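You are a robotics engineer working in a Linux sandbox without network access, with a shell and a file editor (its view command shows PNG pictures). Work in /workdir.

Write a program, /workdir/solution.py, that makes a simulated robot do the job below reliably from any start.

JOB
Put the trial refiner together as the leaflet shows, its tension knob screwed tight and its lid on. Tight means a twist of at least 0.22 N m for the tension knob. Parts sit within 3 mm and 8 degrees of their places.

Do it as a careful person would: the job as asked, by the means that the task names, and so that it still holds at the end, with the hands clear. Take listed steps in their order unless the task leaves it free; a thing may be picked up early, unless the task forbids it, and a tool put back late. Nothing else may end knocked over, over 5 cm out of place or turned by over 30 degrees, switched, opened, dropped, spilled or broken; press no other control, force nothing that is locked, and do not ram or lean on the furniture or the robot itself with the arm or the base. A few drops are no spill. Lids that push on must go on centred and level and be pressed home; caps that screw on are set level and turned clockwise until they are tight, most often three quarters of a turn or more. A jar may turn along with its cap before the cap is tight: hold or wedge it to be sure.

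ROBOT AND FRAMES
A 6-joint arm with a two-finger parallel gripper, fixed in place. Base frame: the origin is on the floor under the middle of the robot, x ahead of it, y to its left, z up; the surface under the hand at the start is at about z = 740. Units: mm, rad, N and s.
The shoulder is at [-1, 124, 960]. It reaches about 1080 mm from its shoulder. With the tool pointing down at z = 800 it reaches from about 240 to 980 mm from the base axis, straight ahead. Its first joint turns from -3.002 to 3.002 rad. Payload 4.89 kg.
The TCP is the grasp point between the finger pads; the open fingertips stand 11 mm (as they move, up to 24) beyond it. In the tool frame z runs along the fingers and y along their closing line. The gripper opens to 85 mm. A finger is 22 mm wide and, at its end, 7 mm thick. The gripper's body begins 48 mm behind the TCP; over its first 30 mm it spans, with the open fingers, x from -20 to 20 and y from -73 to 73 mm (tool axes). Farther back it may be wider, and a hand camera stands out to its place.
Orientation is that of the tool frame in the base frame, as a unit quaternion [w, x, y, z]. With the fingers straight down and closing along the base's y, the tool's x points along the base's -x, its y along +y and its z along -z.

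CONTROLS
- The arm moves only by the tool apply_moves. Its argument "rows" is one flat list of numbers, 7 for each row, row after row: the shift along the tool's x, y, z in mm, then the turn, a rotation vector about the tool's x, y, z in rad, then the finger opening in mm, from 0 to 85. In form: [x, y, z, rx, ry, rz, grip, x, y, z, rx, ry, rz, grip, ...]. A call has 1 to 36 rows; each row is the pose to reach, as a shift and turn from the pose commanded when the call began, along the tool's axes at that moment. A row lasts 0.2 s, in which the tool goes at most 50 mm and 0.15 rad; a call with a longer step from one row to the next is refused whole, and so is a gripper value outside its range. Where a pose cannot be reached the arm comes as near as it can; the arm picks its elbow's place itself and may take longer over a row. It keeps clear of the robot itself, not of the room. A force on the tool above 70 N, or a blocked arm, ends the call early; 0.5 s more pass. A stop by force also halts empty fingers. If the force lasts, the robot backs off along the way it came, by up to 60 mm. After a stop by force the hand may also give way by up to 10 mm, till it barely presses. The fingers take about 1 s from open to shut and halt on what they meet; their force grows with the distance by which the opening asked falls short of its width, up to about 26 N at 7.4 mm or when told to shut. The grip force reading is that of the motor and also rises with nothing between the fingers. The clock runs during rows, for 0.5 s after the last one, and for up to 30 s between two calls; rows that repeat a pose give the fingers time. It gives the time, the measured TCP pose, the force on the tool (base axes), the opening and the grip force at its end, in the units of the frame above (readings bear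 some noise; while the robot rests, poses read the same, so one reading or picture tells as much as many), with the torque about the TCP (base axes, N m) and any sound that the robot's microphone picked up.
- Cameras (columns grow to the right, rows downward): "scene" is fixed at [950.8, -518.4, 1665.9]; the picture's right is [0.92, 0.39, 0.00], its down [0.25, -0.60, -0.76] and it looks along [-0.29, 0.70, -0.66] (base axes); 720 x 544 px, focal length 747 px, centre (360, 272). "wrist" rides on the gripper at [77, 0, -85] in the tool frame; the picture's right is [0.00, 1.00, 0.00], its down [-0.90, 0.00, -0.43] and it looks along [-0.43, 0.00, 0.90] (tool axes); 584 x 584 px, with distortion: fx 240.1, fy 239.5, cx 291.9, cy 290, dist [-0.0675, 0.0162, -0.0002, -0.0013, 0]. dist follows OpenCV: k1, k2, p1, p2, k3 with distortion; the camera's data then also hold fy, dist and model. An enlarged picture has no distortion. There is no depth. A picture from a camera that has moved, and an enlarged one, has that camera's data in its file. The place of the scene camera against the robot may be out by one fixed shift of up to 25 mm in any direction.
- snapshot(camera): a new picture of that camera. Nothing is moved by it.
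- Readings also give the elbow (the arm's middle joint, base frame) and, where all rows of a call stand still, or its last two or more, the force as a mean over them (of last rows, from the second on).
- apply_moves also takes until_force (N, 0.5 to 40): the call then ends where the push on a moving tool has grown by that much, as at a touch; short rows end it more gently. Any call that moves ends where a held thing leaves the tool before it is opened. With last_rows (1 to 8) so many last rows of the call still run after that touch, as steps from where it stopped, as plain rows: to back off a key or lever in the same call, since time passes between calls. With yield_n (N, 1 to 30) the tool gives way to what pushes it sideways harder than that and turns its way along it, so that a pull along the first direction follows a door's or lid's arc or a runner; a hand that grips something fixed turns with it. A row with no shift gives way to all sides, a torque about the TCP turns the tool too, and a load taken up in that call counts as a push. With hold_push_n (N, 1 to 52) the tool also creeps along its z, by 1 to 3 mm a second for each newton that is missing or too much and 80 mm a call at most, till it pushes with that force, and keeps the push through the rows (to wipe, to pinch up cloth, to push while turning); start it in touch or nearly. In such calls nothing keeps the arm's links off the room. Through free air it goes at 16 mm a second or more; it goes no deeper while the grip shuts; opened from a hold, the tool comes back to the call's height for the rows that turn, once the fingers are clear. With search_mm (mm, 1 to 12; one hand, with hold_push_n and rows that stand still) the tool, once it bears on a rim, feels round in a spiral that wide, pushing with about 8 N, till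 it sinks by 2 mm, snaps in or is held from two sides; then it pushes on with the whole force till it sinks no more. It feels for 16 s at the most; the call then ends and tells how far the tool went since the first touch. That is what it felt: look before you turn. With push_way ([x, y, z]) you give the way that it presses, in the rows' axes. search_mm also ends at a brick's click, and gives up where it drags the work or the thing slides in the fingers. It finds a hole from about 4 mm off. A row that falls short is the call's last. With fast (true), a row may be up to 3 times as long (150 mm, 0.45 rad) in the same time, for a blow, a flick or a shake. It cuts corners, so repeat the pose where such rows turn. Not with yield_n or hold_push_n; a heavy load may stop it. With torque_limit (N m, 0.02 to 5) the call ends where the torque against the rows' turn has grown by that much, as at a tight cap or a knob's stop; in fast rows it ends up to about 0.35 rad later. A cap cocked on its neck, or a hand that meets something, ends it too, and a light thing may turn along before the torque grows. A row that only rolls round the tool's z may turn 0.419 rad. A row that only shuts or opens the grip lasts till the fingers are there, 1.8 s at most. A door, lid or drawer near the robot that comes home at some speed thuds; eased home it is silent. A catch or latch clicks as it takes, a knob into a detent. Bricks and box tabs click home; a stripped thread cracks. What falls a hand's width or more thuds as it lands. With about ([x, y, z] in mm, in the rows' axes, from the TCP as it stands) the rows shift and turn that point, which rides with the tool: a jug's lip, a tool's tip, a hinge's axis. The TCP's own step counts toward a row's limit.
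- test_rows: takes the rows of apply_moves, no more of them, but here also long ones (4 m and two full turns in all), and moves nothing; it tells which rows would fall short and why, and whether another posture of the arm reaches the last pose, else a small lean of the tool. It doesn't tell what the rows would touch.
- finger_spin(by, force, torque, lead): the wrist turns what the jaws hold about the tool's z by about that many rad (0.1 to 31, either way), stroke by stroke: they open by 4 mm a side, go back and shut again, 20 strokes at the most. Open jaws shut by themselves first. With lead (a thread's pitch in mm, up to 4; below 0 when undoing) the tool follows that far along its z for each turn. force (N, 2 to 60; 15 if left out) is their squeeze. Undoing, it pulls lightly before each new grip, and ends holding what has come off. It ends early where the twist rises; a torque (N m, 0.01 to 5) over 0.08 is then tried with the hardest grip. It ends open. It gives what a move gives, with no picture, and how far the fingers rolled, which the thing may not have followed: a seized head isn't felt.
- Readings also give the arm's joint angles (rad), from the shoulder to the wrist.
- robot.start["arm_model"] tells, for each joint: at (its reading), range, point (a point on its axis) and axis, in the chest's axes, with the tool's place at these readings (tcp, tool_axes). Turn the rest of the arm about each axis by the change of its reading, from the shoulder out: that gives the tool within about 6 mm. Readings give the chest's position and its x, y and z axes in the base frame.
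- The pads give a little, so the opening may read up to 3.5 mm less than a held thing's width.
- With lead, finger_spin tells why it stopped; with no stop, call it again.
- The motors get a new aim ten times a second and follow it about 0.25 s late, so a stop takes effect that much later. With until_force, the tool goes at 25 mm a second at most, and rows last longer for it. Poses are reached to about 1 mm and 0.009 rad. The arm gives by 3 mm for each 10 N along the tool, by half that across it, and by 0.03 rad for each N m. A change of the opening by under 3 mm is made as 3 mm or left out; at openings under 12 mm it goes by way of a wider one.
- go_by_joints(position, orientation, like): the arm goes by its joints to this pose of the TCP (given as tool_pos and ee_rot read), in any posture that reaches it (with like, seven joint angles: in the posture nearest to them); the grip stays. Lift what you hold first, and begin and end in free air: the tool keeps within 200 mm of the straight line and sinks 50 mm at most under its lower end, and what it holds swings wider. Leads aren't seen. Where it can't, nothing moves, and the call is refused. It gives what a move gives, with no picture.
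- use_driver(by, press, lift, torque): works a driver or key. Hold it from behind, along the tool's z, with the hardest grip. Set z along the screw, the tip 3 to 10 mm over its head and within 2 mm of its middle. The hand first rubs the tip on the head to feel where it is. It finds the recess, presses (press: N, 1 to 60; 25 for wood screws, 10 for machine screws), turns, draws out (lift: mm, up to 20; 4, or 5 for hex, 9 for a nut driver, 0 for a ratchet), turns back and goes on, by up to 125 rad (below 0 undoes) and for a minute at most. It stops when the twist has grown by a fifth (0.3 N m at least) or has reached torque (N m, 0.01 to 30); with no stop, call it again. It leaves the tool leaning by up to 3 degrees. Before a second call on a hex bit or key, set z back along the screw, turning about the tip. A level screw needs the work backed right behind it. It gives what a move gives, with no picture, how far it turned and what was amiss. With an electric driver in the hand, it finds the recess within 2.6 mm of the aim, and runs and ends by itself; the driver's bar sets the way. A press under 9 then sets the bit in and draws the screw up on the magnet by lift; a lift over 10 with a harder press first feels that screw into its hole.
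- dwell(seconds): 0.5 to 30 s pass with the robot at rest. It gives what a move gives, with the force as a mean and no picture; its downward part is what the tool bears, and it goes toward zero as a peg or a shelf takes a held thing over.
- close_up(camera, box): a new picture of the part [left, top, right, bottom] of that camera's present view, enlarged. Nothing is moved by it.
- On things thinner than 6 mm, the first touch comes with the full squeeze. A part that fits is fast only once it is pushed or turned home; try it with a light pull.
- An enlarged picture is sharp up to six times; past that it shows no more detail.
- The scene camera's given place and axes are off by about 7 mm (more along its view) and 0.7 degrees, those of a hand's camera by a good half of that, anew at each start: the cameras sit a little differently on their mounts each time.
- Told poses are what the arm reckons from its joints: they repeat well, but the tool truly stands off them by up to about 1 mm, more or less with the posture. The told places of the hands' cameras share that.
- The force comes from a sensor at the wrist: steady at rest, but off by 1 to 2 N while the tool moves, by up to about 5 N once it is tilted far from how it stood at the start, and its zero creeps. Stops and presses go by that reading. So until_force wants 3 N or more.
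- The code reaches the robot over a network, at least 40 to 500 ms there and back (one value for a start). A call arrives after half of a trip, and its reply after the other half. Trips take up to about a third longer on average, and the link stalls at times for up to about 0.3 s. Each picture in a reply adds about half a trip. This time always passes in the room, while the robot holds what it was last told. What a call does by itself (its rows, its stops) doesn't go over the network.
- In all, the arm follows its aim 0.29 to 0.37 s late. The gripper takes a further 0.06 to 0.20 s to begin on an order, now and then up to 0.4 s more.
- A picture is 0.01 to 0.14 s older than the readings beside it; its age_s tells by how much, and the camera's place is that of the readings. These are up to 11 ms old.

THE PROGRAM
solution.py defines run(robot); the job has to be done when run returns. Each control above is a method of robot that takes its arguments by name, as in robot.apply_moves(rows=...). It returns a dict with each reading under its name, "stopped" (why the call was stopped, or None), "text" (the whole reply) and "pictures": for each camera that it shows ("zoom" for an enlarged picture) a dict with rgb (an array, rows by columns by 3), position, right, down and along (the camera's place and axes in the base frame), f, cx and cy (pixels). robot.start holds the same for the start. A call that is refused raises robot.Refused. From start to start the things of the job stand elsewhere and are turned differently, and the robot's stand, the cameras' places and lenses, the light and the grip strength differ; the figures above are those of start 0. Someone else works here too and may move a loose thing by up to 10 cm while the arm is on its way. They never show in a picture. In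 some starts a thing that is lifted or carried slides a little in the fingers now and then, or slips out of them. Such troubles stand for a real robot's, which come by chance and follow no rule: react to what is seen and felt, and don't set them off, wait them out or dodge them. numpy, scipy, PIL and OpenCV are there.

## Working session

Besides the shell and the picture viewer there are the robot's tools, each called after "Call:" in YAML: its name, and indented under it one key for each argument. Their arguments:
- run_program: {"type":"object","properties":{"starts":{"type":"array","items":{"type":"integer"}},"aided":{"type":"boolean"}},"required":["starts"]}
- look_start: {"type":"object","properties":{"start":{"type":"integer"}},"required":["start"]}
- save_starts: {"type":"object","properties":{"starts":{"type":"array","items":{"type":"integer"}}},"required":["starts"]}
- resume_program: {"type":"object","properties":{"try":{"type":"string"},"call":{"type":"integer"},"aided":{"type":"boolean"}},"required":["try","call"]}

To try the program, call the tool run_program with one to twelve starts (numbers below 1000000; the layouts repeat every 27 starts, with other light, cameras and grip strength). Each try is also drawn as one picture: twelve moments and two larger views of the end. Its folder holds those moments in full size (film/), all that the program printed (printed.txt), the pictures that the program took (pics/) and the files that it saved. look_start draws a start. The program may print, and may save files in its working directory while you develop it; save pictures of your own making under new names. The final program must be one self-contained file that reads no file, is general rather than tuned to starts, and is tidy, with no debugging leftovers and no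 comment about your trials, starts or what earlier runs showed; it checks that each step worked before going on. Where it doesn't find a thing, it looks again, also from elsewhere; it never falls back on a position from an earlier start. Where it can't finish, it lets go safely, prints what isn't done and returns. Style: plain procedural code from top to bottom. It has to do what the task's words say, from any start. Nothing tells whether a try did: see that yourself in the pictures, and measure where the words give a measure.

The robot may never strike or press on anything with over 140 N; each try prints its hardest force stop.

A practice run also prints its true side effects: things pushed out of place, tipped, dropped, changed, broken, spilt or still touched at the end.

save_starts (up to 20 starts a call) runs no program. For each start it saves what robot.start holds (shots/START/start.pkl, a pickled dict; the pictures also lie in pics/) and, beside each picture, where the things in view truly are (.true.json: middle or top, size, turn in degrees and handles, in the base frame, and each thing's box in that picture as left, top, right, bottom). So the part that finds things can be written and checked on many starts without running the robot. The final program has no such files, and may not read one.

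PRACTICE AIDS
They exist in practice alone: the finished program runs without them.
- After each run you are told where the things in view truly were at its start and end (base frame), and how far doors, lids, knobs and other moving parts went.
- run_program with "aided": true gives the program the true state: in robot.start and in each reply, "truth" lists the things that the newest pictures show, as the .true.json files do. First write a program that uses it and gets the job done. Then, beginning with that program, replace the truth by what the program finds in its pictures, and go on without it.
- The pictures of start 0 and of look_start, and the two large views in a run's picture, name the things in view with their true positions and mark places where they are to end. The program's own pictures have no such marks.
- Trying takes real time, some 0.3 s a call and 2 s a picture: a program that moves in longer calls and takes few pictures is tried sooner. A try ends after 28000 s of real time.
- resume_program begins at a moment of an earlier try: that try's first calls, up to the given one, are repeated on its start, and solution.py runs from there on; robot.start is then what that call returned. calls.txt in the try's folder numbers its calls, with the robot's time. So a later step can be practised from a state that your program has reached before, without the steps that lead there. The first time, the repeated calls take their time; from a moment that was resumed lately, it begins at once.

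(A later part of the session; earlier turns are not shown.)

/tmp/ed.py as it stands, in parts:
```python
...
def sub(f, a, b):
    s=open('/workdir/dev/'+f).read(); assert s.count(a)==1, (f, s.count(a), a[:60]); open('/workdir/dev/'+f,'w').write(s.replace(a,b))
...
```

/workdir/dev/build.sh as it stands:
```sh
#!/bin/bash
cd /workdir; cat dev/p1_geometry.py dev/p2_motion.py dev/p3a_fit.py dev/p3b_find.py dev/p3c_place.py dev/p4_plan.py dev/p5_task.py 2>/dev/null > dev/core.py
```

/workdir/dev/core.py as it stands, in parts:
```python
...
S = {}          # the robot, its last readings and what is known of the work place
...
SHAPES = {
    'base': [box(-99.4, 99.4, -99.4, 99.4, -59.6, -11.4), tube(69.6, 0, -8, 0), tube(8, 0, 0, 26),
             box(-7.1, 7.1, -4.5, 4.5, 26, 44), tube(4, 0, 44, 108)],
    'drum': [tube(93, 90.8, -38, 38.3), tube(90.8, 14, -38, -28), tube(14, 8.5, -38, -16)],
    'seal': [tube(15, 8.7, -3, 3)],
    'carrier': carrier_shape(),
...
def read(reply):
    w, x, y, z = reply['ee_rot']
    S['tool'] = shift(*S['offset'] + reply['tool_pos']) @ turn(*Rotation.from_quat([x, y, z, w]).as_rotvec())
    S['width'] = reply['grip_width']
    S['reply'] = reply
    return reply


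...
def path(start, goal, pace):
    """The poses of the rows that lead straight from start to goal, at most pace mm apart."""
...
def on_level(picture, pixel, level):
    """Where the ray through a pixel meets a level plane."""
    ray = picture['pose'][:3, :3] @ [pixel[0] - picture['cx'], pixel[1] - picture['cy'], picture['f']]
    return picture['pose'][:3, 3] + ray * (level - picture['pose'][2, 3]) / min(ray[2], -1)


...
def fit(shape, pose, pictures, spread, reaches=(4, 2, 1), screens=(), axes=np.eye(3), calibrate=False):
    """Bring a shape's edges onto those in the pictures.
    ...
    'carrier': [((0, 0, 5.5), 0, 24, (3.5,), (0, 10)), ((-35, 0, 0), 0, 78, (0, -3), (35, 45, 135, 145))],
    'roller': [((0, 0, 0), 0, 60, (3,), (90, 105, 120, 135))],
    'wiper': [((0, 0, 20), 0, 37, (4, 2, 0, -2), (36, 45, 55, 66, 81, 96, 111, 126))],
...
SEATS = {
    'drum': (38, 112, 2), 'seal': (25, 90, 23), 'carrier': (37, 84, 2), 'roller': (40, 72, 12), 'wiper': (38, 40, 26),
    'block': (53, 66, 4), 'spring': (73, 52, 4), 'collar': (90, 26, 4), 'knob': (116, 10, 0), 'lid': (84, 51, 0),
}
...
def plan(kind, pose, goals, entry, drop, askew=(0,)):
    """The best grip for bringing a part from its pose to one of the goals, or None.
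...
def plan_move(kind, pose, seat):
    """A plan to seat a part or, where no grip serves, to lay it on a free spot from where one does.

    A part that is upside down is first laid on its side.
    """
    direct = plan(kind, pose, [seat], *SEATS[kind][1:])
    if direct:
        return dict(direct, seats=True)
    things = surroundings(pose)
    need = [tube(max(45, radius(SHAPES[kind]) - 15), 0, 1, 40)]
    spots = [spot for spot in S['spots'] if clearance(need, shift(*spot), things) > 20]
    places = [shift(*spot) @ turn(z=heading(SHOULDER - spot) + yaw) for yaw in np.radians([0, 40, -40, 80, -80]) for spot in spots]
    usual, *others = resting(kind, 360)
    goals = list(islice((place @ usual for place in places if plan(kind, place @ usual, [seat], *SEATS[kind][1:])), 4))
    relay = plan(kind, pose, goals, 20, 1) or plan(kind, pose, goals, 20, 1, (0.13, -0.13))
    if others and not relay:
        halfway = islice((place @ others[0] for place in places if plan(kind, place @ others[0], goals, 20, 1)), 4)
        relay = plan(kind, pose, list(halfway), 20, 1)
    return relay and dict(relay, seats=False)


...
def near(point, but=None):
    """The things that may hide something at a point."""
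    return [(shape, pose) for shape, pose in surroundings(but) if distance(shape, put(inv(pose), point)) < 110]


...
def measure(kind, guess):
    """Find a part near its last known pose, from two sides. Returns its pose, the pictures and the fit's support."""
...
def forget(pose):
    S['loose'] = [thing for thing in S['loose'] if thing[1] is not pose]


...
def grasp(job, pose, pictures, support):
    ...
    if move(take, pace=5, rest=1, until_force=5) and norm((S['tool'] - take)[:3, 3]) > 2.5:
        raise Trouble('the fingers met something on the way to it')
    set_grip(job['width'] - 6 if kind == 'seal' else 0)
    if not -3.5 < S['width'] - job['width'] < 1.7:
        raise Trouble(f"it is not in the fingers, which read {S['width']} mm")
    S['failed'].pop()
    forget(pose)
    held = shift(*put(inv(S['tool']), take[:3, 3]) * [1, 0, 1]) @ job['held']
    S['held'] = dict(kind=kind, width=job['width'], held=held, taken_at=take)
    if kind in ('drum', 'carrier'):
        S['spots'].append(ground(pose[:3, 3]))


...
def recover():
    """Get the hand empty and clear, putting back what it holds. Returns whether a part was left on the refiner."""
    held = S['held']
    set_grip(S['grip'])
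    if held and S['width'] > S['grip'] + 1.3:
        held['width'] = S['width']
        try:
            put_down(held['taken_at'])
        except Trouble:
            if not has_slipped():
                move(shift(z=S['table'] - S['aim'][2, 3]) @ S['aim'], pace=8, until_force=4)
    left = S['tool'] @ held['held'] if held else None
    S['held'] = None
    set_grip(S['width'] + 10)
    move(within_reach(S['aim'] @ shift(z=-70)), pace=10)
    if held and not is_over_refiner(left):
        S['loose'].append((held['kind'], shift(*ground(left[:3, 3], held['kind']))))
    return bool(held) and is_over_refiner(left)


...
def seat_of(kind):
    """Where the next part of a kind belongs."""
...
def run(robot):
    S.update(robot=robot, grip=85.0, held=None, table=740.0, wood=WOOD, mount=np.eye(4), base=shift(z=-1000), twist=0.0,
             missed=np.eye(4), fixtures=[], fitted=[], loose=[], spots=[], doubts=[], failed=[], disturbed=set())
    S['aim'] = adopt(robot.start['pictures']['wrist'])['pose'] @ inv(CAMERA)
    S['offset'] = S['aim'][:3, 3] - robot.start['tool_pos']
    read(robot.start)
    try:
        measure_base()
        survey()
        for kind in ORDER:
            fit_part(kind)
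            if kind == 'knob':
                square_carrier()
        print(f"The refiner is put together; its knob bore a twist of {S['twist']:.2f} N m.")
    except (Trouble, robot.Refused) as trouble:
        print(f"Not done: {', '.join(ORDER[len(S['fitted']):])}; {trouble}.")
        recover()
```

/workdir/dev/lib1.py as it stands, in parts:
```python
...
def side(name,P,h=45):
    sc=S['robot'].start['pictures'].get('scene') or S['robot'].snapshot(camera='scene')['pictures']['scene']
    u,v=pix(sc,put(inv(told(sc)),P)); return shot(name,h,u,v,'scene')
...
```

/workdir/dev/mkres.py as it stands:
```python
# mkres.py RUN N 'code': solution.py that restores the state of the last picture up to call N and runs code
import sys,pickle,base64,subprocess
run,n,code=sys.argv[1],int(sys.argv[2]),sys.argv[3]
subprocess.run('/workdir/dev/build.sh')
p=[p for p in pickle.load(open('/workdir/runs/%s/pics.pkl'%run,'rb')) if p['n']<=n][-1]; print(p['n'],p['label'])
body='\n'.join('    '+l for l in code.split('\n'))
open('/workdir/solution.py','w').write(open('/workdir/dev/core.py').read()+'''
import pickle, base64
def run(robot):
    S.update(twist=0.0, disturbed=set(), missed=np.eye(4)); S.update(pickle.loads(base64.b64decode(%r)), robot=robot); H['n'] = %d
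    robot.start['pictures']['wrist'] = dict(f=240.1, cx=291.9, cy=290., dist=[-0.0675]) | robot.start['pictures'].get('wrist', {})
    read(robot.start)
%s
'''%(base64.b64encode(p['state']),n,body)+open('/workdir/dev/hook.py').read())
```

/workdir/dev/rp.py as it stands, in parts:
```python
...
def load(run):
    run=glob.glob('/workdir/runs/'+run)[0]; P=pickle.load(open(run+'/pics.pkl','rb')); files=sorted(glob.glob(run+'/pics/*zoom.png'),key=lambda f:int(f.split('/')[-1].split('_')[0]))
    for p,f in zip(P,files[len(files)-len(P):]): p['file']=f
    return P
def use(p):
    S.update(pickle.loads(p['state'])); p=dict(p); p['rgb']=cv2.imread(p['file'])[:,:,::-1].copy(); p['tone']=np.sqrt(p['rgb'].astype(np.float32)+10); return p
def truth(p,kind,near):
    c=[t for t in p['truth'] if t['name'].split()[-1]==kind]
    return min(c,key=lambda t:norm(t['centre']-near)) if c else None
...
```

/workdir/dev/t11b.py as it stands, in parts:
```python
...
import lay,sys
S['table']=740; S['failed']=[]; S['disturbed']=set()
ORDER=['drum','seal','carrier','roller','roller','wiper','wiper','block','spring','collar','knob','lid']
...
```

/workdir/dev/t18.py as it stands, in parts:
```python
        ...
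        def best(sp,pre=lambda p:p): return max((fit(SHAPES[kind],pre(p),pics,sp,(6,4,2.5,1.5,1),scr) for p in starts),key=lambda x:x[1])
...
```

View /tmp/m.png

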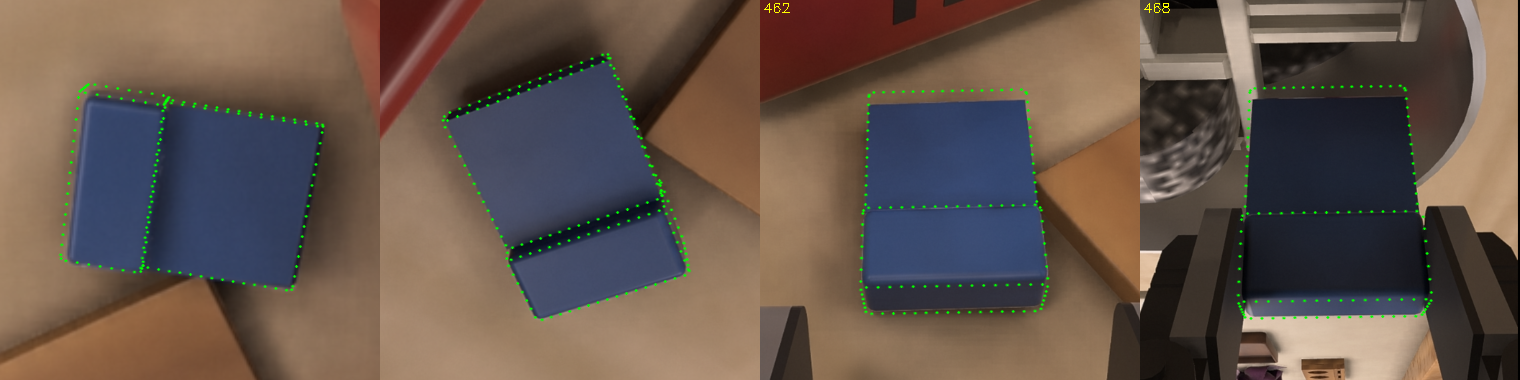

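```bash
cd /workdir/dev; cat > t32.py <<'E'
from rp import *
import core,os
# wiper tilt from the two measuring views and with the last look
for run in sorted(sum([glob.glob('/workdir/runs/'+g) for g in sys.argv[1:]],[])):
  P=load(os.path.basename(run))
  for i,p in enumerate(P):
    if p['label']!='grasp' or P[i-1]['label']!='measure': continue
    st=pickle.loads(p['state']); kind,pose=st['loose'][-1]
    if kind!='wiper': continue
    a,b,c=use(P[i-2]),use(P[i-1]),use(p); t=truth(c,kind,pose[:3,3]); scr=near(pose[:3,3],pose)
    tl=lambda q:np.degrees(np.arccos(q[2,2]))
    std=abs(tl(pose)-81)<1
    out=[]
    for sp,re in (([1,1,1,0.05,0.05,0.02],(3,2,1)),([1,1,0.5,0.05,0.05,0.02],(4,2.5,1.5,1))):
        q,s=fit(SHAPES[kind],pose,[a,b,c],sp,re,scr); out.append('%+.1f z%+.1f %.2f'%(tl(q)-t['tilt'],q[2,3]-t['centre'][2],s))
    print(run[-12:],p['n'],'std' if std else 'FREE',t['tilt'],'was %+.1f z%+.1f'%(tl(pose)-t['tilt'],pose[2,3]-t['centre'][2]),'|',' | '.join(out),flush=True)
E
(timeout 560 python3 t32.py '038*' '033*' > /tmp/a.txt 2>&1 & timeout 560 python3 t32.py '037*' '029*' > /tmp/b.txt 2>&1; wait); cat /tmp/a.txt /tmp/b.txt | grep FREE; cat /tmp/a.txt /tmp/b.txt | grep -c std;  cat /tmp/a.txt /tmp/b.txt | grep std | awk '{d=$9+0; if (d>2||d<-2||$6>2||$6<-2) print}'
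```

```text
033_start163 191 FREE 90 was +0.3 z-0.4 | -0.9 z-0.1 0.73 | -0.4 z-0.2 0.72
033_start163 307 FREE 81 was -4.0 z+0.9 | -2.1 z+0.1 0.77 | -2.1 z+0.4 0.62
033_start167 234 FREE 93 was +4.6 z+0.8 | +4.8 z+0.7 0.70 | +4.8 z+0.7 0.70
033_start167 259 FREE 93 was -0.3 z+1.3 | -1.3 z+1.3 0.76 | +1.1 z+0.9 0.73
033_start170 329 FREE 68 was -1.5 z+0.6 | -1.4 z+0.9 0.56 | -1.4 z+0.8 0.56
033_start170 368 FREE 68 was -1.6 z-0.2 | -1.3 z+0.1 0.56 | -1.3 z-0.1 0.56
038_start175 420 FREE 90 was +5.6 z+1.0 | +5.8 z+1.2 0.66 | +5.8 z+1.1 0.66
038_start175 461 FREE 90 was +5.5 z+0.7 | +6.0 z+1.1 0.67 | +5.9 z+0.9 0.68
038_start175 517 FREE 90 was +5.4 z-0.3 | +5.7 z+0.0 0.67 | +5.7 z-0.1 0.67
038_start175 558 FREE 90 was +5.5 z+0.8 | +5.9 z+1.1 0.69 | +5.9 z+1.0 0.70
038_start175 599 FREE 90 was +5.4 z+0.4 | +5.8 z+0.8 0.71 | +5.6 z+0.6 0.72
038_start221 287 FREE 93 was +5.0 z-0.7 | +5.4 z-0.4 0.72 | +5.3 z-0.5 0.72
037_start181 347 FREE 95 was +4.1 z-0.5 | +2.3 z-0.3 0.66 | +1.5 z-0.4 0.67
037_start188 205 FREE 93 was +1.7 z-1.0 | +1.4 z-1.0 0.68 | +1.4 z-1.0 0.68
037_start212 218 FREE 94 was +1.3 z+0.6 | +2.9 z+0.6 0.61 | +3.2 z+0.6 0.65
67
033_start164 251 std 81 was +0.0 z+0.1 | +2.4 z+0.3 0.69 | +2.7 z+0.3 0.70
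033_start170 306 std 72 was +9.0 z+0.2 | +6.4 z+1.9 0.56 | +6.2 z+0.8 0.53
038_start218 219 std 81 was +0.0 z-0.2 | +4.2 z+0.4 0.66 | +4.3 z+0.2 0.66
029_start157 247 std 81 was +0.1 z+0.3 | +2.1 z+0.4 0.57 | +2.1 z+0.3 0.56
037_start201 226 std 81 was +0.0 z+0.0 | +2.1 z+0.2 0.60 | +2.0 z+0.2 0.61
```

```bash
cd /workdir; for f in runs/02[6-9]*/log.txt runs/03*/log.txt; do awk -v f=$(basename $(dirname $f)) '/wiper measured/{m=$0; split($0,a,"tilt "); split(a[2],b,/[\/ ]/); on=(b[1]!=81||b[2]!=81); if(on) printf "\n%s %s tilt %s/%s:", f,$1,b[1],b[2]; next} / measured/{on=0} on&&/plan |lowered|put down|TROUBLE|in hand|NOT SEA/{s=$3" "$4" "$5; if($3=="in") s="h"; printf " %s;", s}' $f; done | cut -c1-150; echo; p(){ echo "== $1"; awk -v a=$2 -v b=$3 '$1>=a && $1<=b' runs/038_start$1/log.txt | grep -v "guard\|follow" | cut -c1-150; }; p 227 140 200 | head -20
```

```text
028_start108 281 tilt 86/81: plan seats=0 cost; h; lowered to 2.6;
028_start108 303 tilt 89/81: plan seats=1 cost; h; lowered to 30.3; NOT SEATED wiper; plan None ; TROUBLE <run_path>.Trouble: there; plan None ; TROUB
028_start116 198 tilt 72/72: plan seats=1 cost; h; lowered to 24.7;
028_start123 207 tilt 78/81: plan seats=1 cost; h; lowered to 23.5;
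028_start127 177 tilt 83/81: plan seats=0 cost; h; lowered to 0.2;
028_start127 222 tilt 101/95: plan seats=0 cost; h; lowered to 3.8;
028_start128 177 tilt 79/80: plan seats=1 cost; h; lowered to 16.0;
028_start128 204 tilt 83/81: plan seats=0 cost; h; lowered to 1.1;
028_start128 224 tilt 91/90: plan seats=0 cost; h; lowered to -1.3;
028_start131 179 tilt 95/94: plan seats=0 cost; h; lowered to 0.0;
028_start131 224 tilt 78/81: plan seats=1 cost; h; lowered to 25.4;
029_start152 230 tilt 71/72: plan seats=1 cost; h; lowered to 18.2;
032_start167 221 tilt 93/93: plan seats=1 cost; TROUBLE <run_path>.Trouble: FORCED;
032_start170 243 tilt 81/72: plan seats=1 cost; h; h; h; TROUBLE <run_path>.Trouble: it; put down at;
032_start170 282 tilt 66/68: plan seats=1 cost; h; lowered to 25.1;
032_start174 245 tilt /:
032_start174 285 tilt /:
032_start175 200 tilt /:
032_start175 232 tilt /:
033_start163 187 tilt 90/90: plan seats=0 cost; put down at;
033_start163 303 tilt 77/81: plan seats=1 cost; h; lowered to 22.2;
033_start167 231 tilt 98/93: plan seats=1 cost; TROUBLE <run_path>.Trouble: it; put down at;
033_start167 255 tilt 93/93: plan seats=1 cost; h; lowered to 24.3;
033_start170 302 tilt 81/72: plan seats=1 cost; TROUBLE <run_path>.Trouble: it; put down at;
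033_start170 325 tilt 67/68: plan seats=1 cost; TROUBLE <run_path>.Trouble: it; put down at;
033_start170 364 tilt 66/68: plan seats=1 cost; h; lowered to 25.5;
037_start181 342 tilt 99/95: plan seats=0 cost; put down at;
037_start186 195 tilt /:
037_start188 201 tilt 95/93: plan seats=1 cost; h; lowered to 23.5;
037_start212 214 tilt 95/94: plan seats=0 cost; put down at;
038_start175 380 tilt 88/81: plan seats=1 cost; drag plan wiper;
038_start175 416 tilt 96/90: plan seats=1 cost; h; h; h; TROUBLE <run_path>.Trouble: it; put down at;
038_start175 457 tilt 96/90: plan seats=1 cost; h; h; h; TROUBLE <run_path>.Trouble: it; put down at;
038_start175 513 tilt 95/90: plan seats=1 cost; h; h; h; TROUBLE <run_path>.Trouble: it; put down at;
038_start175 554 tilt 95/90: plan seats=1 cost; h; h; h; TROUBLE <run_path>.Trouble: it; put down at;
038_start175 595 tilt 95/90: plan seats=1 cost; h; h; h; lowered to 26.7;
038_start218 196 tilt /:
038_start221 284 tilt 98/93: plan seats=1 cost; TROUBLE <run_path>.Trouble: FORCED;
038_start221 306 tilt /:

== 227
 148  371 roller measured None
 148  371    truth [([305.0, -701.0, 778.0], 0), ([534.0, -781.0, 766.0], 97)] guess [ 449.1 -633.5  739.5]
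 165  400 survey leaflet(663,-787) board(270,-790) lid(659,-474) wiper(87,-803) wiper(387,-941) collar(80,-718) roller(305,-701) roller(533,-782) bloc
 170  426 roller measured 0.54 err [ 0.6 -2.  -0.5] dyaw -24 tilt 19/97 moved 1
 170  426   plan None
 170  426   drag plan roller None
 170  426 TROUBLE <run_path>.Trouble: there is no way to take it
 190  489 survey leaflet(663,-787) board(270,-790) lid(661,-475) wiper(87,-804) wiper(388,-940) collar(80,-718) roller(305,-701) roller(534,-782) bloc
 194  514 roller measured 0.52 err [ 1.7 -3.  -0.5] dyaw -26 tilt 19/97 moved 1
 194  514   plan None
 194  514   drag plan roller None
 194  514 TROUBLE <run_path>.Trouble: there is no way to take it
```

View /workdir/runs/038_start227/film.png

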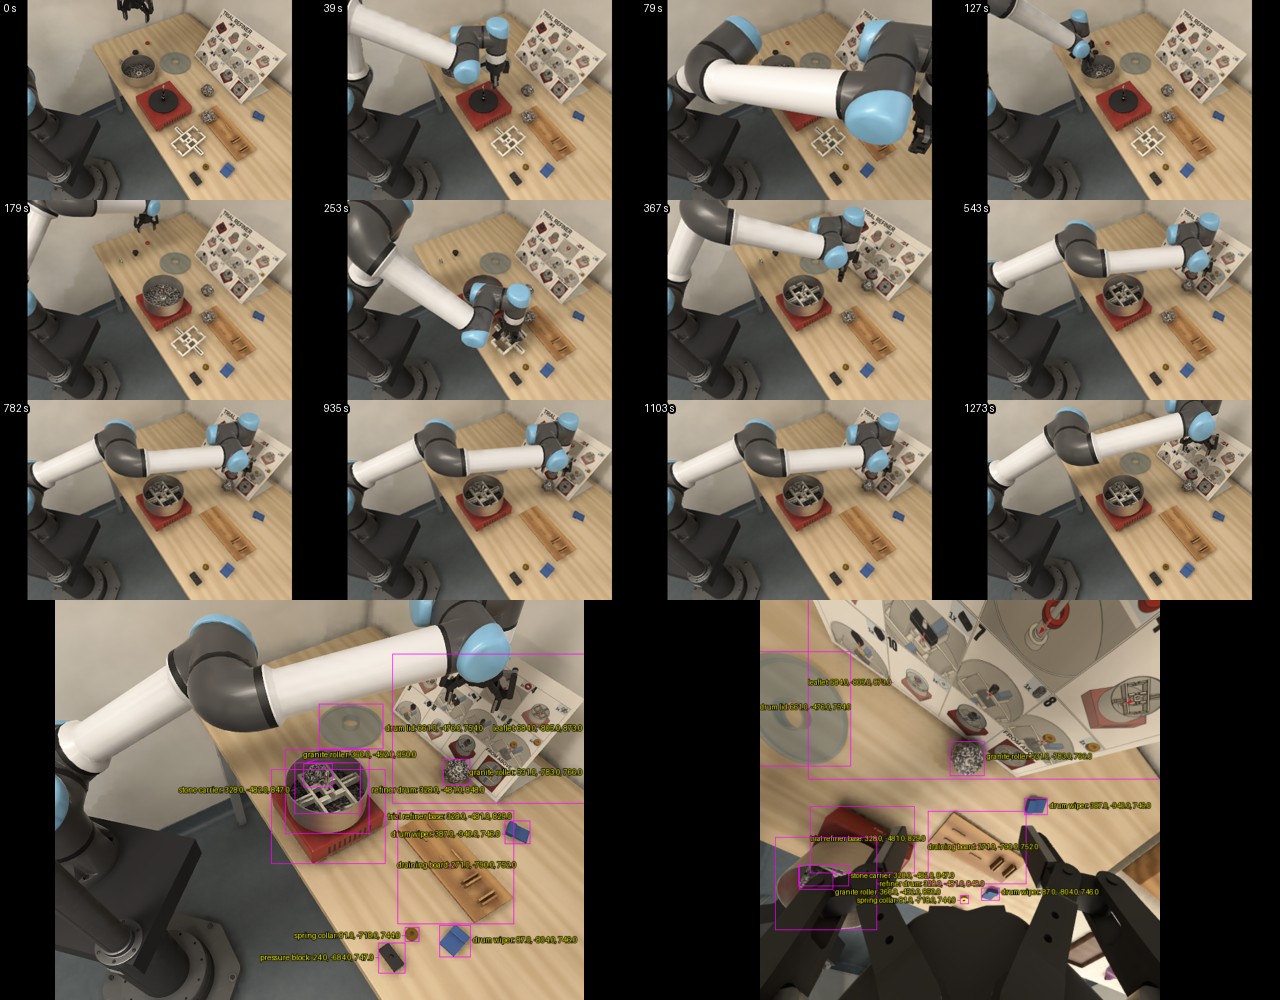

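```bash
cd /workdir; python3 - <<'E'
exec(open('/tmp/ed.py').read())
sub('p4_plan.py',"(90, 105, 120, 135))]","(90, 105, 120, 135, 160, 180))]")
sub('p4_plan.py','''    A part that is upside down is first laid on its side.
    """
    direct = plan(kind, pose, [seat], *SEATS[kind][1:])
    if direct:
        return dict(direct, seats=True)
''','''    A part that had to be put back is laid on a free spot too, where it lies level and is measured best.
    One that is upside down is first laid on its side.
    """
    direct = plan(kind, pose, [seat], *SEATS[kind][1:])
    if direct and not S['put_back']:
        return dict(direct, seats=True)
''')
sub('p4_plan.py',"    return relay and dict(relay, seats=False)\n","    return dict(relay or direct, seats=not relay) if relay or direct else None\n")
sub('p5_task.py',"""    S['held'] = dict(kind=kind, width=job['width'], held=held, taken_at=take)
""","""    S['held'], S['put_back'] = dict(kind=kind, width=job['width'], held=held, taken_at=take), False
""")
sub('p5_task.py',"""        held['width'] = S['width']
        try:""","""        held['width'], S['put_back'] = S['width'], True
        try:""")
sub('p5_task.py',"""             missed=np.eye(4), fixtures""","""             missed=np.eye(4), put_back=False, fixtures""")
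E
sed -i "s/S.update(twist=0.0,/S.update(put_back=False, twist=0.0,/" dev/mkres.py; sed -i "s/^S\['table'\]=740;/S['put_back']=False; S['table']=740;/" dev/t11.py dev/t11b.py dev/t24.py
dev/build.sh; cd dev; cat > t33.py <<'E'
from rp import *
import core
def case(run,n,kind,back=False):
    P=load(run); ps=[p for p in P if p['n']<=n and p['label']=='measure'][-2:]
    b=use(ps[1]); a=use(ps[0]); S['put_back']=back
    ca=on_level(a,np.array(a['rgb'].shape[:2])/2,745)
    guess=min([x for k,x in S['loose'] if k==kind],key=lambda x:norm(x[:3,3]-ca))
    it=iter([a,b]*3); core.view=lambda *a: next(it)
    pose=measure(kind,guess)[0]; forget(guess); S['loose'].append((kind,pose)); t0=time.time()
    j=plan_move(kind,pose,seat_of(kind))
    print(run,n,kind,pose[:3,3],j and (j['seats'],round(j['cost'],1),'lean',round(np.degrees(np.arccos(-j['take'][2,2]))),j['goal'][:3,3],round(np.degrees(np.arccos(j['goal'][2,2])))),'%.0fs'%(time.time()-t0),flush=True)
    return pose
if __name__=='__main__':
    case('038_start227',170,'roller'); case('038_start175',163,'roller'); case('038_start175',457,'wiper',True); case('037_start181',245,'roller',True); case('036_start175',209,'roller')
E
timeout 550 python3 t33.py
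```

```text
038_start227 170 roller [ 534.61 -783.04  765.54] (False, np.float64(9.5), 'lean', 30, array([ 177.49, -629.71,  765.54]), 161) 39s
038_start175 163 roller [794.91 494.54 766.74] (False, np.float64(6.1), 'lean', 3, array([708.97, 157.74, 765.37]), 161) 25s
038_start175 457 wiper [649.53 371.31 748.73] (False, np.float64(3.9), 'lean', 60, array([340.03, 570.03, 745.57]), 81) 5s
037_start181 245 roller [585.03 153.23 765.07] (False, np.float64(2.5), 'lean', 60, array([206.32, 621.99, 769.36]), 90) 10s
036_start175 209 roller [793.22 495.53 767.  ] (False, np.float64(6.3), 'lean', 41, array([708.81, 157.69, 765.01]), 161) 25s
```

```bash
cd /workdir; python3 - <<'E'
import pickle
for r,n in (('038_start227',170),('038_start175',457)):
    P=pickle.load(open('runs/%s/pics.pkl'%r,'rb')); print([(p['n'],p['label']) for p in P if n-8<p['n']<=n])
E
python3 dev/mkres.py 038_start227 170 "fit_part('roller'); fit_part('wiper')"
```

```text
[(163, 'survey'), (165, 'survey'), (167, 'measure'), (170, 'measure')]
[(455, 'measure'), (457, 'measure')]
170 measure
```

Call:
resume_program:
  try: "038_start227"
  call: 170
  aided: true

```text
start 227: the program ran to its end; ended at 689 s after 101 calls; force stops 0; side effects: none; picture: runs/039_start227/film.png
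truly, at the start (base frame, mm): trial refiner base middle [328.0, -481.0, 829.0], turned 45.0 degrees; refiner drum middle [516.0, -298.0, 778.0], turned -148.0 degrees; spindle seal middle [807.0, -265.0, 743.0], turned 141.0 degrees; stone carrier middle [178.0, -630.0, 749.0], turned 143.0 degrees; granite roller middle [305.0, -701.0, 778.0], turned -157.0 degrees; drum wiper middle [387.0, -940.0, 746.0], turned 75.0 degrees; granite roller middle [471.0, -680.0, 770.0], turned 145.0 degrees; drum wiper middle [87.0, -804.0, 746.0], turned -33.0 degrees; pressure block middle [24.0, -684.0, 747.0], turned -133.0 degrees; tension spring middle [595.0, -162.0, 753.0], turned 2.0 degrees; spring collar middle [81.0, -718.0, 744.0], turned -42.0 degrees; drum lid middle [661.0, -476.0, 754.0], turned -137.0 degrees; tension knob middle [679.0, -226.0, 755.0], turned -154.0 degrees
truly, at the end (base frame, mm): trial refiner base middle [328.0, -481.0, 829.0], turned 45.0 degrees; refiner drum middle [328.0, -481.0, 848.0], turned -175.0 degrees; spindle seal middle [328.0, -482.0, 835.0], turned 93.0 degrees; stone carrier middle [328.0, -482.0, 847.0], turned 44.0 degrees; granite roller middle [360.0, -452.0, 850.0], turned -136.0 degrees; drum wiper middle [287.0, -440.0, 848.0], turned 44.0 degrees; granite roller middle [185.0, -640.0, 766.0], turned -92.0 degrees; drum wiper middle [87.0, -804.0, 746.0], turned -33.0 degrees; pressure block middle [24.0, -684.0, 747.0], turned -133.0 degrees; spring collar middle [81.0, -718.0, 744.0], turned -42.0 degrees; drum lid middle [661.0, -476.0, 754.0], turned -137.0 degrees; tension knob middle [679.0, -226.0, 755.0], turned -154.0 degrees; draining board middle [271.0, -790.0, 752.0], turned -136.0 degrees
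The roller: it has slipped out of the fingers.
```

```bash
cd /workdir; grep -v "follow" runs/039_start227/log.txt | cut -c1-170; python3 dev/mkres.py 038_start175 457 "S['put_back'] = True; fit_part('wiper')"
```

```text
 175  437 roller measured 0.53 err [ 0.6 -2.1 -0.5] dyaw -25 tilt 19/97 moved 1
 175  437   plan seats=0 cost 9.4 lean 30
 181  481   picked 60.0
 186  490    stop apply_moves stopped in row 11: guard [174.4, -614.9, 774.1] [-0.3, 1.2, -3.9] 60.0
 186  493   put down at 1.2
 194  507 roller measured 0.71 err [ 0.1  0.4 -0.4] dyaw 2 tilt 19/104 moved 6
 194  507   plan seats=1 cost 5.4 lean 57
 200  527   picked 60.0
 202  529    stop apply_moves stopped in row 7: the held thing left the tool [173.0, -639.5, 990.3] [2.0, -0.4, -1.2] 46.8
 202  529    text heard: thud
 202  532 TROUBLE <run_path>.Trouble: it has slipped out of the fingers
 222  565 survey leaflet(663,-787) board(270,-790) lid(659,-475) wiper(88,-803) wiper(388,-940) collar(80,-717) roller(186,-641) roller(305,-701) block(25,-684) knob(678,
 226  584 roller measured 0.69 err [0.2 0.8 0.6] dyaw -0 tilt 90/0 moved 1
 226  584   plan seats=1 cost 2.6 lean 0
 231  600   picked 60.0
 236  608   in hand [0. 0. 0.] [0. 0. 0.] err [ 0.1 -0.2  0.5] dyaw 0 tilt 90/0
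 239  618   lowered to 9.9
 246  633   seen roller 0.77 [ 0.5 -2.1  1.2] [ 0.6 -0.8 -0.1] | seat err [-0.3  2.2 -0.5] dyaw 1 tilt 90/7
 250  642 wiper measured 0.65 err [ 0.4  1.4 -0.3] dyaw 1 tilt 81/81 moved 1
 250  642   plan seats=1 cost 7.0 lean 26
 255  657   picked 37.2
 260  667   in hand [0. 0. 0.] [0. 0. 0.] err [-0.1  1.2  0.3] dyaw 0 tilt 0/1
 263  673   lowered to 24.5
 271  689   seen wiper 0.70 [ 0.2 -0.4  0.1] [-0.4 -0.3  0.7] | seat err [-0.2  0.8 -0.5] dyaw -0 tilt 0/0
 271  689 end; real 981 s, cpu 85 s
457 measure
```

Call:
resume_program:
  try: "038_start175"
  call: 457
  aided: true

```text
start 175: the program ran to its end; ended at 1283 s after 44 calls; force stops 0; side effects: none; picture: runs/040_start175/film.png
truly, at the start (base frame, mm): trial refiner base middle [606.0, 523.0, 829.0], turned -48.0 degrees; refiner drum middle [340.0, 570.0, 778.0], turned -49.0 degrees; spindle seal middle [469.0, 421.0, 743.0], turned -102.0 degrees; stone carrier middle [709.0, 158.0, 749.0], turned -74.0 degrees; granite roller middle [789.0, 403.0, 778.0], turned -151.0 degrees; drum wiper middle [518.0, 353.0, 746.0], turned -97.0 degrees; granite roller middle [932.0, 380.0, 770.0], turned 97.0 degrees; drum wiper middle [685.0, 377.0, 754.0], turned -68.0 degrees; pressure block middle [992.0, 283.0, 747.0], turned 135.0 degrees; tension spring middle [348.0, 753.0, 753.0], turned -62.0 degrees; spring collar middle [827.0, 51.0, 744.0], turned 139.0 degrees; drum lid middle [484.0, 718.0, 754.0], turned -45.0 degrees; tension knob middle [153.0, 771.0, 755.0], turned 66.0 degrees
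truly, at the end (base frame, mm): trial refiner base middle [606.0, 523.0, 829.0], turned -48.0 degrees; refiner drum middle [606.0, 523.0, 848.0], turned -70.0 degrees; spindle seal middle [606.0, 524.0, 835.0], turned -104.0 degrees; stone carrier middle [606.0, 523.0, 847.0], turned -48.0 degrees; granite roller middle [575.0, 557.0, 850.0], turned -48.0 degrees; drum wiper middle [563.0, 484.0, 848.0], turned -48.0 degrees; granite roller middle [637.0, 489.0, 850.0], turned -48.0 degrees; drum wiper middle [649.0, 561.0, 848.0], turned -49.0 degrees; pressure block middle [992.0, 283.0, 747.0], turned 135.0 degrees; tension spring middle [348.0, 753.0, 753.0], turned -62.0 degrees; spring collar middle [827.0, 51.0, 744.0], turned 139.0 degrees; drum lid middle [484.0, 718.0, 754.0], turned -45.0 degrees; tension knob middle [153.0, 771.0, 755.0], turned 66.0 degrees; leaflet middle [826.0, 710.0, 873.0], turned -43.0 degrees; draining board middle [802.0, 327.0, 752.0], turned -44.0 degrees
```

```bash
cd /workdir; grep -v follow runs/040_start175/log.txt | cut -c1-140; dev/build.sh; cp dev/core.py solution.py; cp dev/core.py dev/core_v8.py; python3 -c "import solution"; grep -n "truth\|pickle\|open(\|print(" solution.py; grep -n "#" solution.py | cut -c1-150; wc -l solution.py
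```

```text
 461 1190 wiper measured 0.78 err [-0.3 -0.6  0.9] dyaw -90 tilt 96/90 moved 0
 461 1190   plan seats=0 cost 4.0 lean 60
 467 1209   picked 37.2
 472 1219    stop apply_moves stopped in row 11: guard [347.7, 543.6, 770.3] [-0.6, 1.4, 0.0] 37.2
 472 1222   put down at 2.6
 480 1239 wiper measured 0.78 err [-0.6 -0.  -0.4] dyaw -1 tilt 81/81 moved 0
 480 1239   plan seats=1 cost 4.2 lean 45
 485 1251   picked 36.8
 490 1260   in hand [0. 0. 0.] [0. 0. 0.] err [-0.7 -0.2 -0.2] dyaw -0 tilt 0/1
 493 1266   lowered to 25.8
 501 1283   seen wiper 0.79 [-2.2 -0.1  1.3] [-1.1 -2.2 -0.2] | seat err [ 0.8  0.9 -0.6] dyaw 1 tilt 0/0
 501 1283 end; real 1633 s, cpu 16 s
1322:    print('The carrier may stand a little askew.')
1402:            print(f'The {kind}: {trouble}.')
1422:        print(f"The refiner is put together; its knob bore a twist of {S['twist']:.2f} N m.")
1424:        print(f"Not done: {', '.join(ORDER[len(S['fitted']):])}; {trouble}.")
14:S = {}          # the robot, its last readings and what is known of the work place
21:# ---------------------------------------------------------------- poses and shapes
128:# A part's frame lies in its middle, with z along its bore, its axle or (wiper) towards its head.
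129:# The base's frame lies in the middle of its platter, with x along the spindle's flats.
188:# ---------------------------------------------------------------- the arm
314:# ---------------------------------------------------------------- measuring in pictures
413:# ---------------------------------------------------------------- recognising things
492:# What each thing looks like, and the ways it can lie: its middle's height, its tilts about its x and its y,
493:# and after how much of a turn about the vertical it looks the same again.
509:# Further ways in which a part may lie once it has been disturbed.
658:# ---------------------------------------------------------------- choosing grips
660:# Ways to take each part: the point between the pads, the closing line's turn from the part's y, the width there,
661:# how far the fingertips reach past the point, and the tool's leans about the closing line, the best ones first.
676:# For each part: its middle's height over the platter when seated, the height over that at which it first
677:# meets the rest, and the greatest one from which it may be let go to slide home.
814:# ---------------------------------------------------------------- going about and looking
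911:# ---------------------------------------------------------------- finding the base and the parts
1087:# ---------------------------------------------------------------- handling a part
1223:# ---------------------------------------------------------------- putting the refiner together
1226:TIGHT = 0.33        # N m: the 0.22 asked for, with a margin for what rubs under the knob
1227:THREAD = 1.25       # mm for each turn of the knob
1425 solution.py
```

```bash
cd /workdir; for f in runs/037*/log.txt; do echo "$(basename $(dirname $f)) $(grep 'twist' $f | awk '{print $4}' | tr '\n' ' ') | $(grep 'follow.*knob' $f | sed -E 's/.*follow ([-0-9.]+).*knob ([-0-9]+).*/carrier \1 knob \2;/' | tr '\n' ' ')"; done; sed -n 1395,1425p solution.py
```

```text
037_start181 finger_spin 0.40  | carrier -0.7 knob -17; 
037_start183 finger_spin 0.37  | carrier -3.5 knob 69; carrier -1.1 knob 71; carrier -0.2 knob 71; 
037_start186 finger_spin 0.38  | carrier -3.0 knob -86; carrier -1.2 knob -84; carrier -0.3 knob -84; 
037_start188 finger_spin 0.38  | carrier 0.8 knob 68; 
037_start190 finger_spin 0.39  | carrier -1.6 knob 11; carrier 0.1 knob 12; 
037_start192 finger_spin 0.38  | carrier -3.7 knob 179; carrier -1.2 knob -179; carrier 0.3 knob -178; 
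037_start195 finger_spin 0.34  | carrier -2.0 knob 127; carrier -1.4 knob 128; carrier -0.5 knob 128; 
037_start198 finger_spin 0.36  | carrier -1.6 knob -46; carrier -0.7 knob -45; 
037_start201 finger_spin 0.34  | carrier -1.3 knob 61; carrier -0.4 knob 61; 
037_start204 finger_spin 0.35  | carrier -3.3 knob -53; carrier -1.4 knob -51; carrier -0.1 knob -50; 
037_start207 finger_spin 0.40  | carrier -5.8 knob -40; carrier -1.6 knob -36; carrier 0.0 knob -35; 
037_start212 finger_spin 0.40  | carrier -2.3 knob 56; carrier -0.8 knob 58; 
                survey()
            found = find(kind)
            if not found:
                break
            if bring(kind, *found) and is_seated(kind, 0.35):
                return
        except (Trouble, S['robot'].Refused) as trouble:
            print(f'The {kind}: {trouble}.')
            S['disturbed'].add(kind)
            if recover() and is_seated(kind, 0.6):
                return
    raise Trouble(f'the {kind} could not be found or fitted')


def run(robot):
    S.update(robot=robot, grip=85.0, held=None, table=740.0, wood=WOOD, mount=np.eye(4), base=shift(z=-1000), twist=0.0,
             missed=np.eye(4), put_back=False, fixtures=[], fitted=[], loose=[], spots=[], doubts=[], failed=[], disturbed=set())
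    S['aim'] = adopt(robot.start['pictures']['wrist'])['pose'] @ inv(CAMERA)
    S['offset'] = S['aim'][:3, 3] - robot.start['tool_pos']
    read(robot.start)
    try:
        measure_base()
        survey()
        for kind in ORDER:
            fit_part(kind)
            if kind == 'knob':
                square_carrier()
        print(f"The refiner is put together; its knob bore a twist of {S['twist']:.2f} N m.")
    except (Trouble, robot.Refused) as trouble:
        print(f"Not done: {', '.join(ORDER[len(S['fitted']):])}; {trouble}.")
        recover()
```

```bash
cd /workdir; grep -n -B3 -A22 "finger_spin" runs/037_start207/log.txt | cut -c1-230 | head -50
```

```text
98- 384  908    stop apply_moves stopped in row 7: guard [674.8, 91.3, 951.8] [-1.4, 0.5, 0.5] 32.0
99- 384  911   lowered to 0.3
100- 385  913   pushed 141.9 {} [-2.0, 1.0, 7.5]
101: 389 1074    stop finger_spin the twist at the wrist rose to the torque asked for [673.7, 91.9, 947.3] [-0.7, -0.1, 0.5] 48.1
102- 398 1101   twist 0.40
103- 404 1112   seen knob 0.92 [-0.1 -0.1  0.6] [ 0.5  1.8 22.4] | seat err [ 0.4  0.1 -0. ] dyaw -23 tilt 0/0
104- 408 1123   follow -5.8 err [ 1.5  0.5 -0. ] dyaw 1 tilt 0/0 er base -93 carrier 81 on knob -40
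105- 422 1157   follow -1.6 err [ 0.8  0.6 -0. ] dyaw -0 tilt 0/0 er base -93 carrier 86 on knob -36
106- 436 1190   follow 0.0 err [ 0.7  0.6 -0. ] dyaw 0 tilt 0/0 er base -93 carrier 87 on knob -35
107- 440 1201 lid measured 0.55 err [ 0.9  0.5 -0. ] dyaw 0 tilt 0/0 moved 1
108- 440 1201   plan seats=1 cost 0.0 lean 0
109- 445 1213   picked 52.5
110- 450 1222   in hand [0. 0. 0.] [0. 0. 0.] err [ 1.1  0.5 -0.1] dyaw 0 tilt 0/1
111- 452 1225    stop apply_moves stopped in row 24: guard [674.6, 91.1, 914.7] [-1.5, 0.0, 1.6] 52.5
112- 452 1231   lowered to -0.0
113- 453 1233   pushed 104.7 {} [-4.0, 0.4, 13.9]
114- 460 1247   seen lid 0.65 [ 0.5 -0.1  0.5] [ 0. -0. -0.] | seat err [ 0.4  0.1 -0. ] dyaw 0 tilt 0/0
115- 460 1247 end; real 2131 s, cpu 115 s
```

```bash
cd /workdir; python3 dev/mkres.py 037_start207 436 "
def yaws():
    return ['%s %d' % (t['name'][-7:], t['yaw']) for t in H['truth'] if t['name'][-4:] in ('knob', 'rier', 'base', 'llar', 'drum')]
seat = S['fitted'].pop()[1]
found = measure_on_refiner('knob', seat); note(*yaws())
S['loose'].append(('knob', found[0]))
job = plan_move('knob', found[0], seat_of('knob'))
grasp(job, *found); S['held'] = None
set_grip(48); idle = S['reply']['torque'][2]; set_grip(0)
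for k in range(26):
    send([S['aim'] @ turn(z=0.04)] * 2); tw = S['reply']['torque'][2] - idle
    look(seat[:3, 3], 90); note('roll %.1f twist %.3f' % (np.degrees(heading(S['tool'][:, 1])), tw), *yaws())
    if tw > 0.55: break
set_grip(48); go(shift(z=40) @ S['aim'], pace=10); look(seat[:3, 3], 90); note('released', *yaws())
square_carrier()
"
```

```text
436 square_carrier
```

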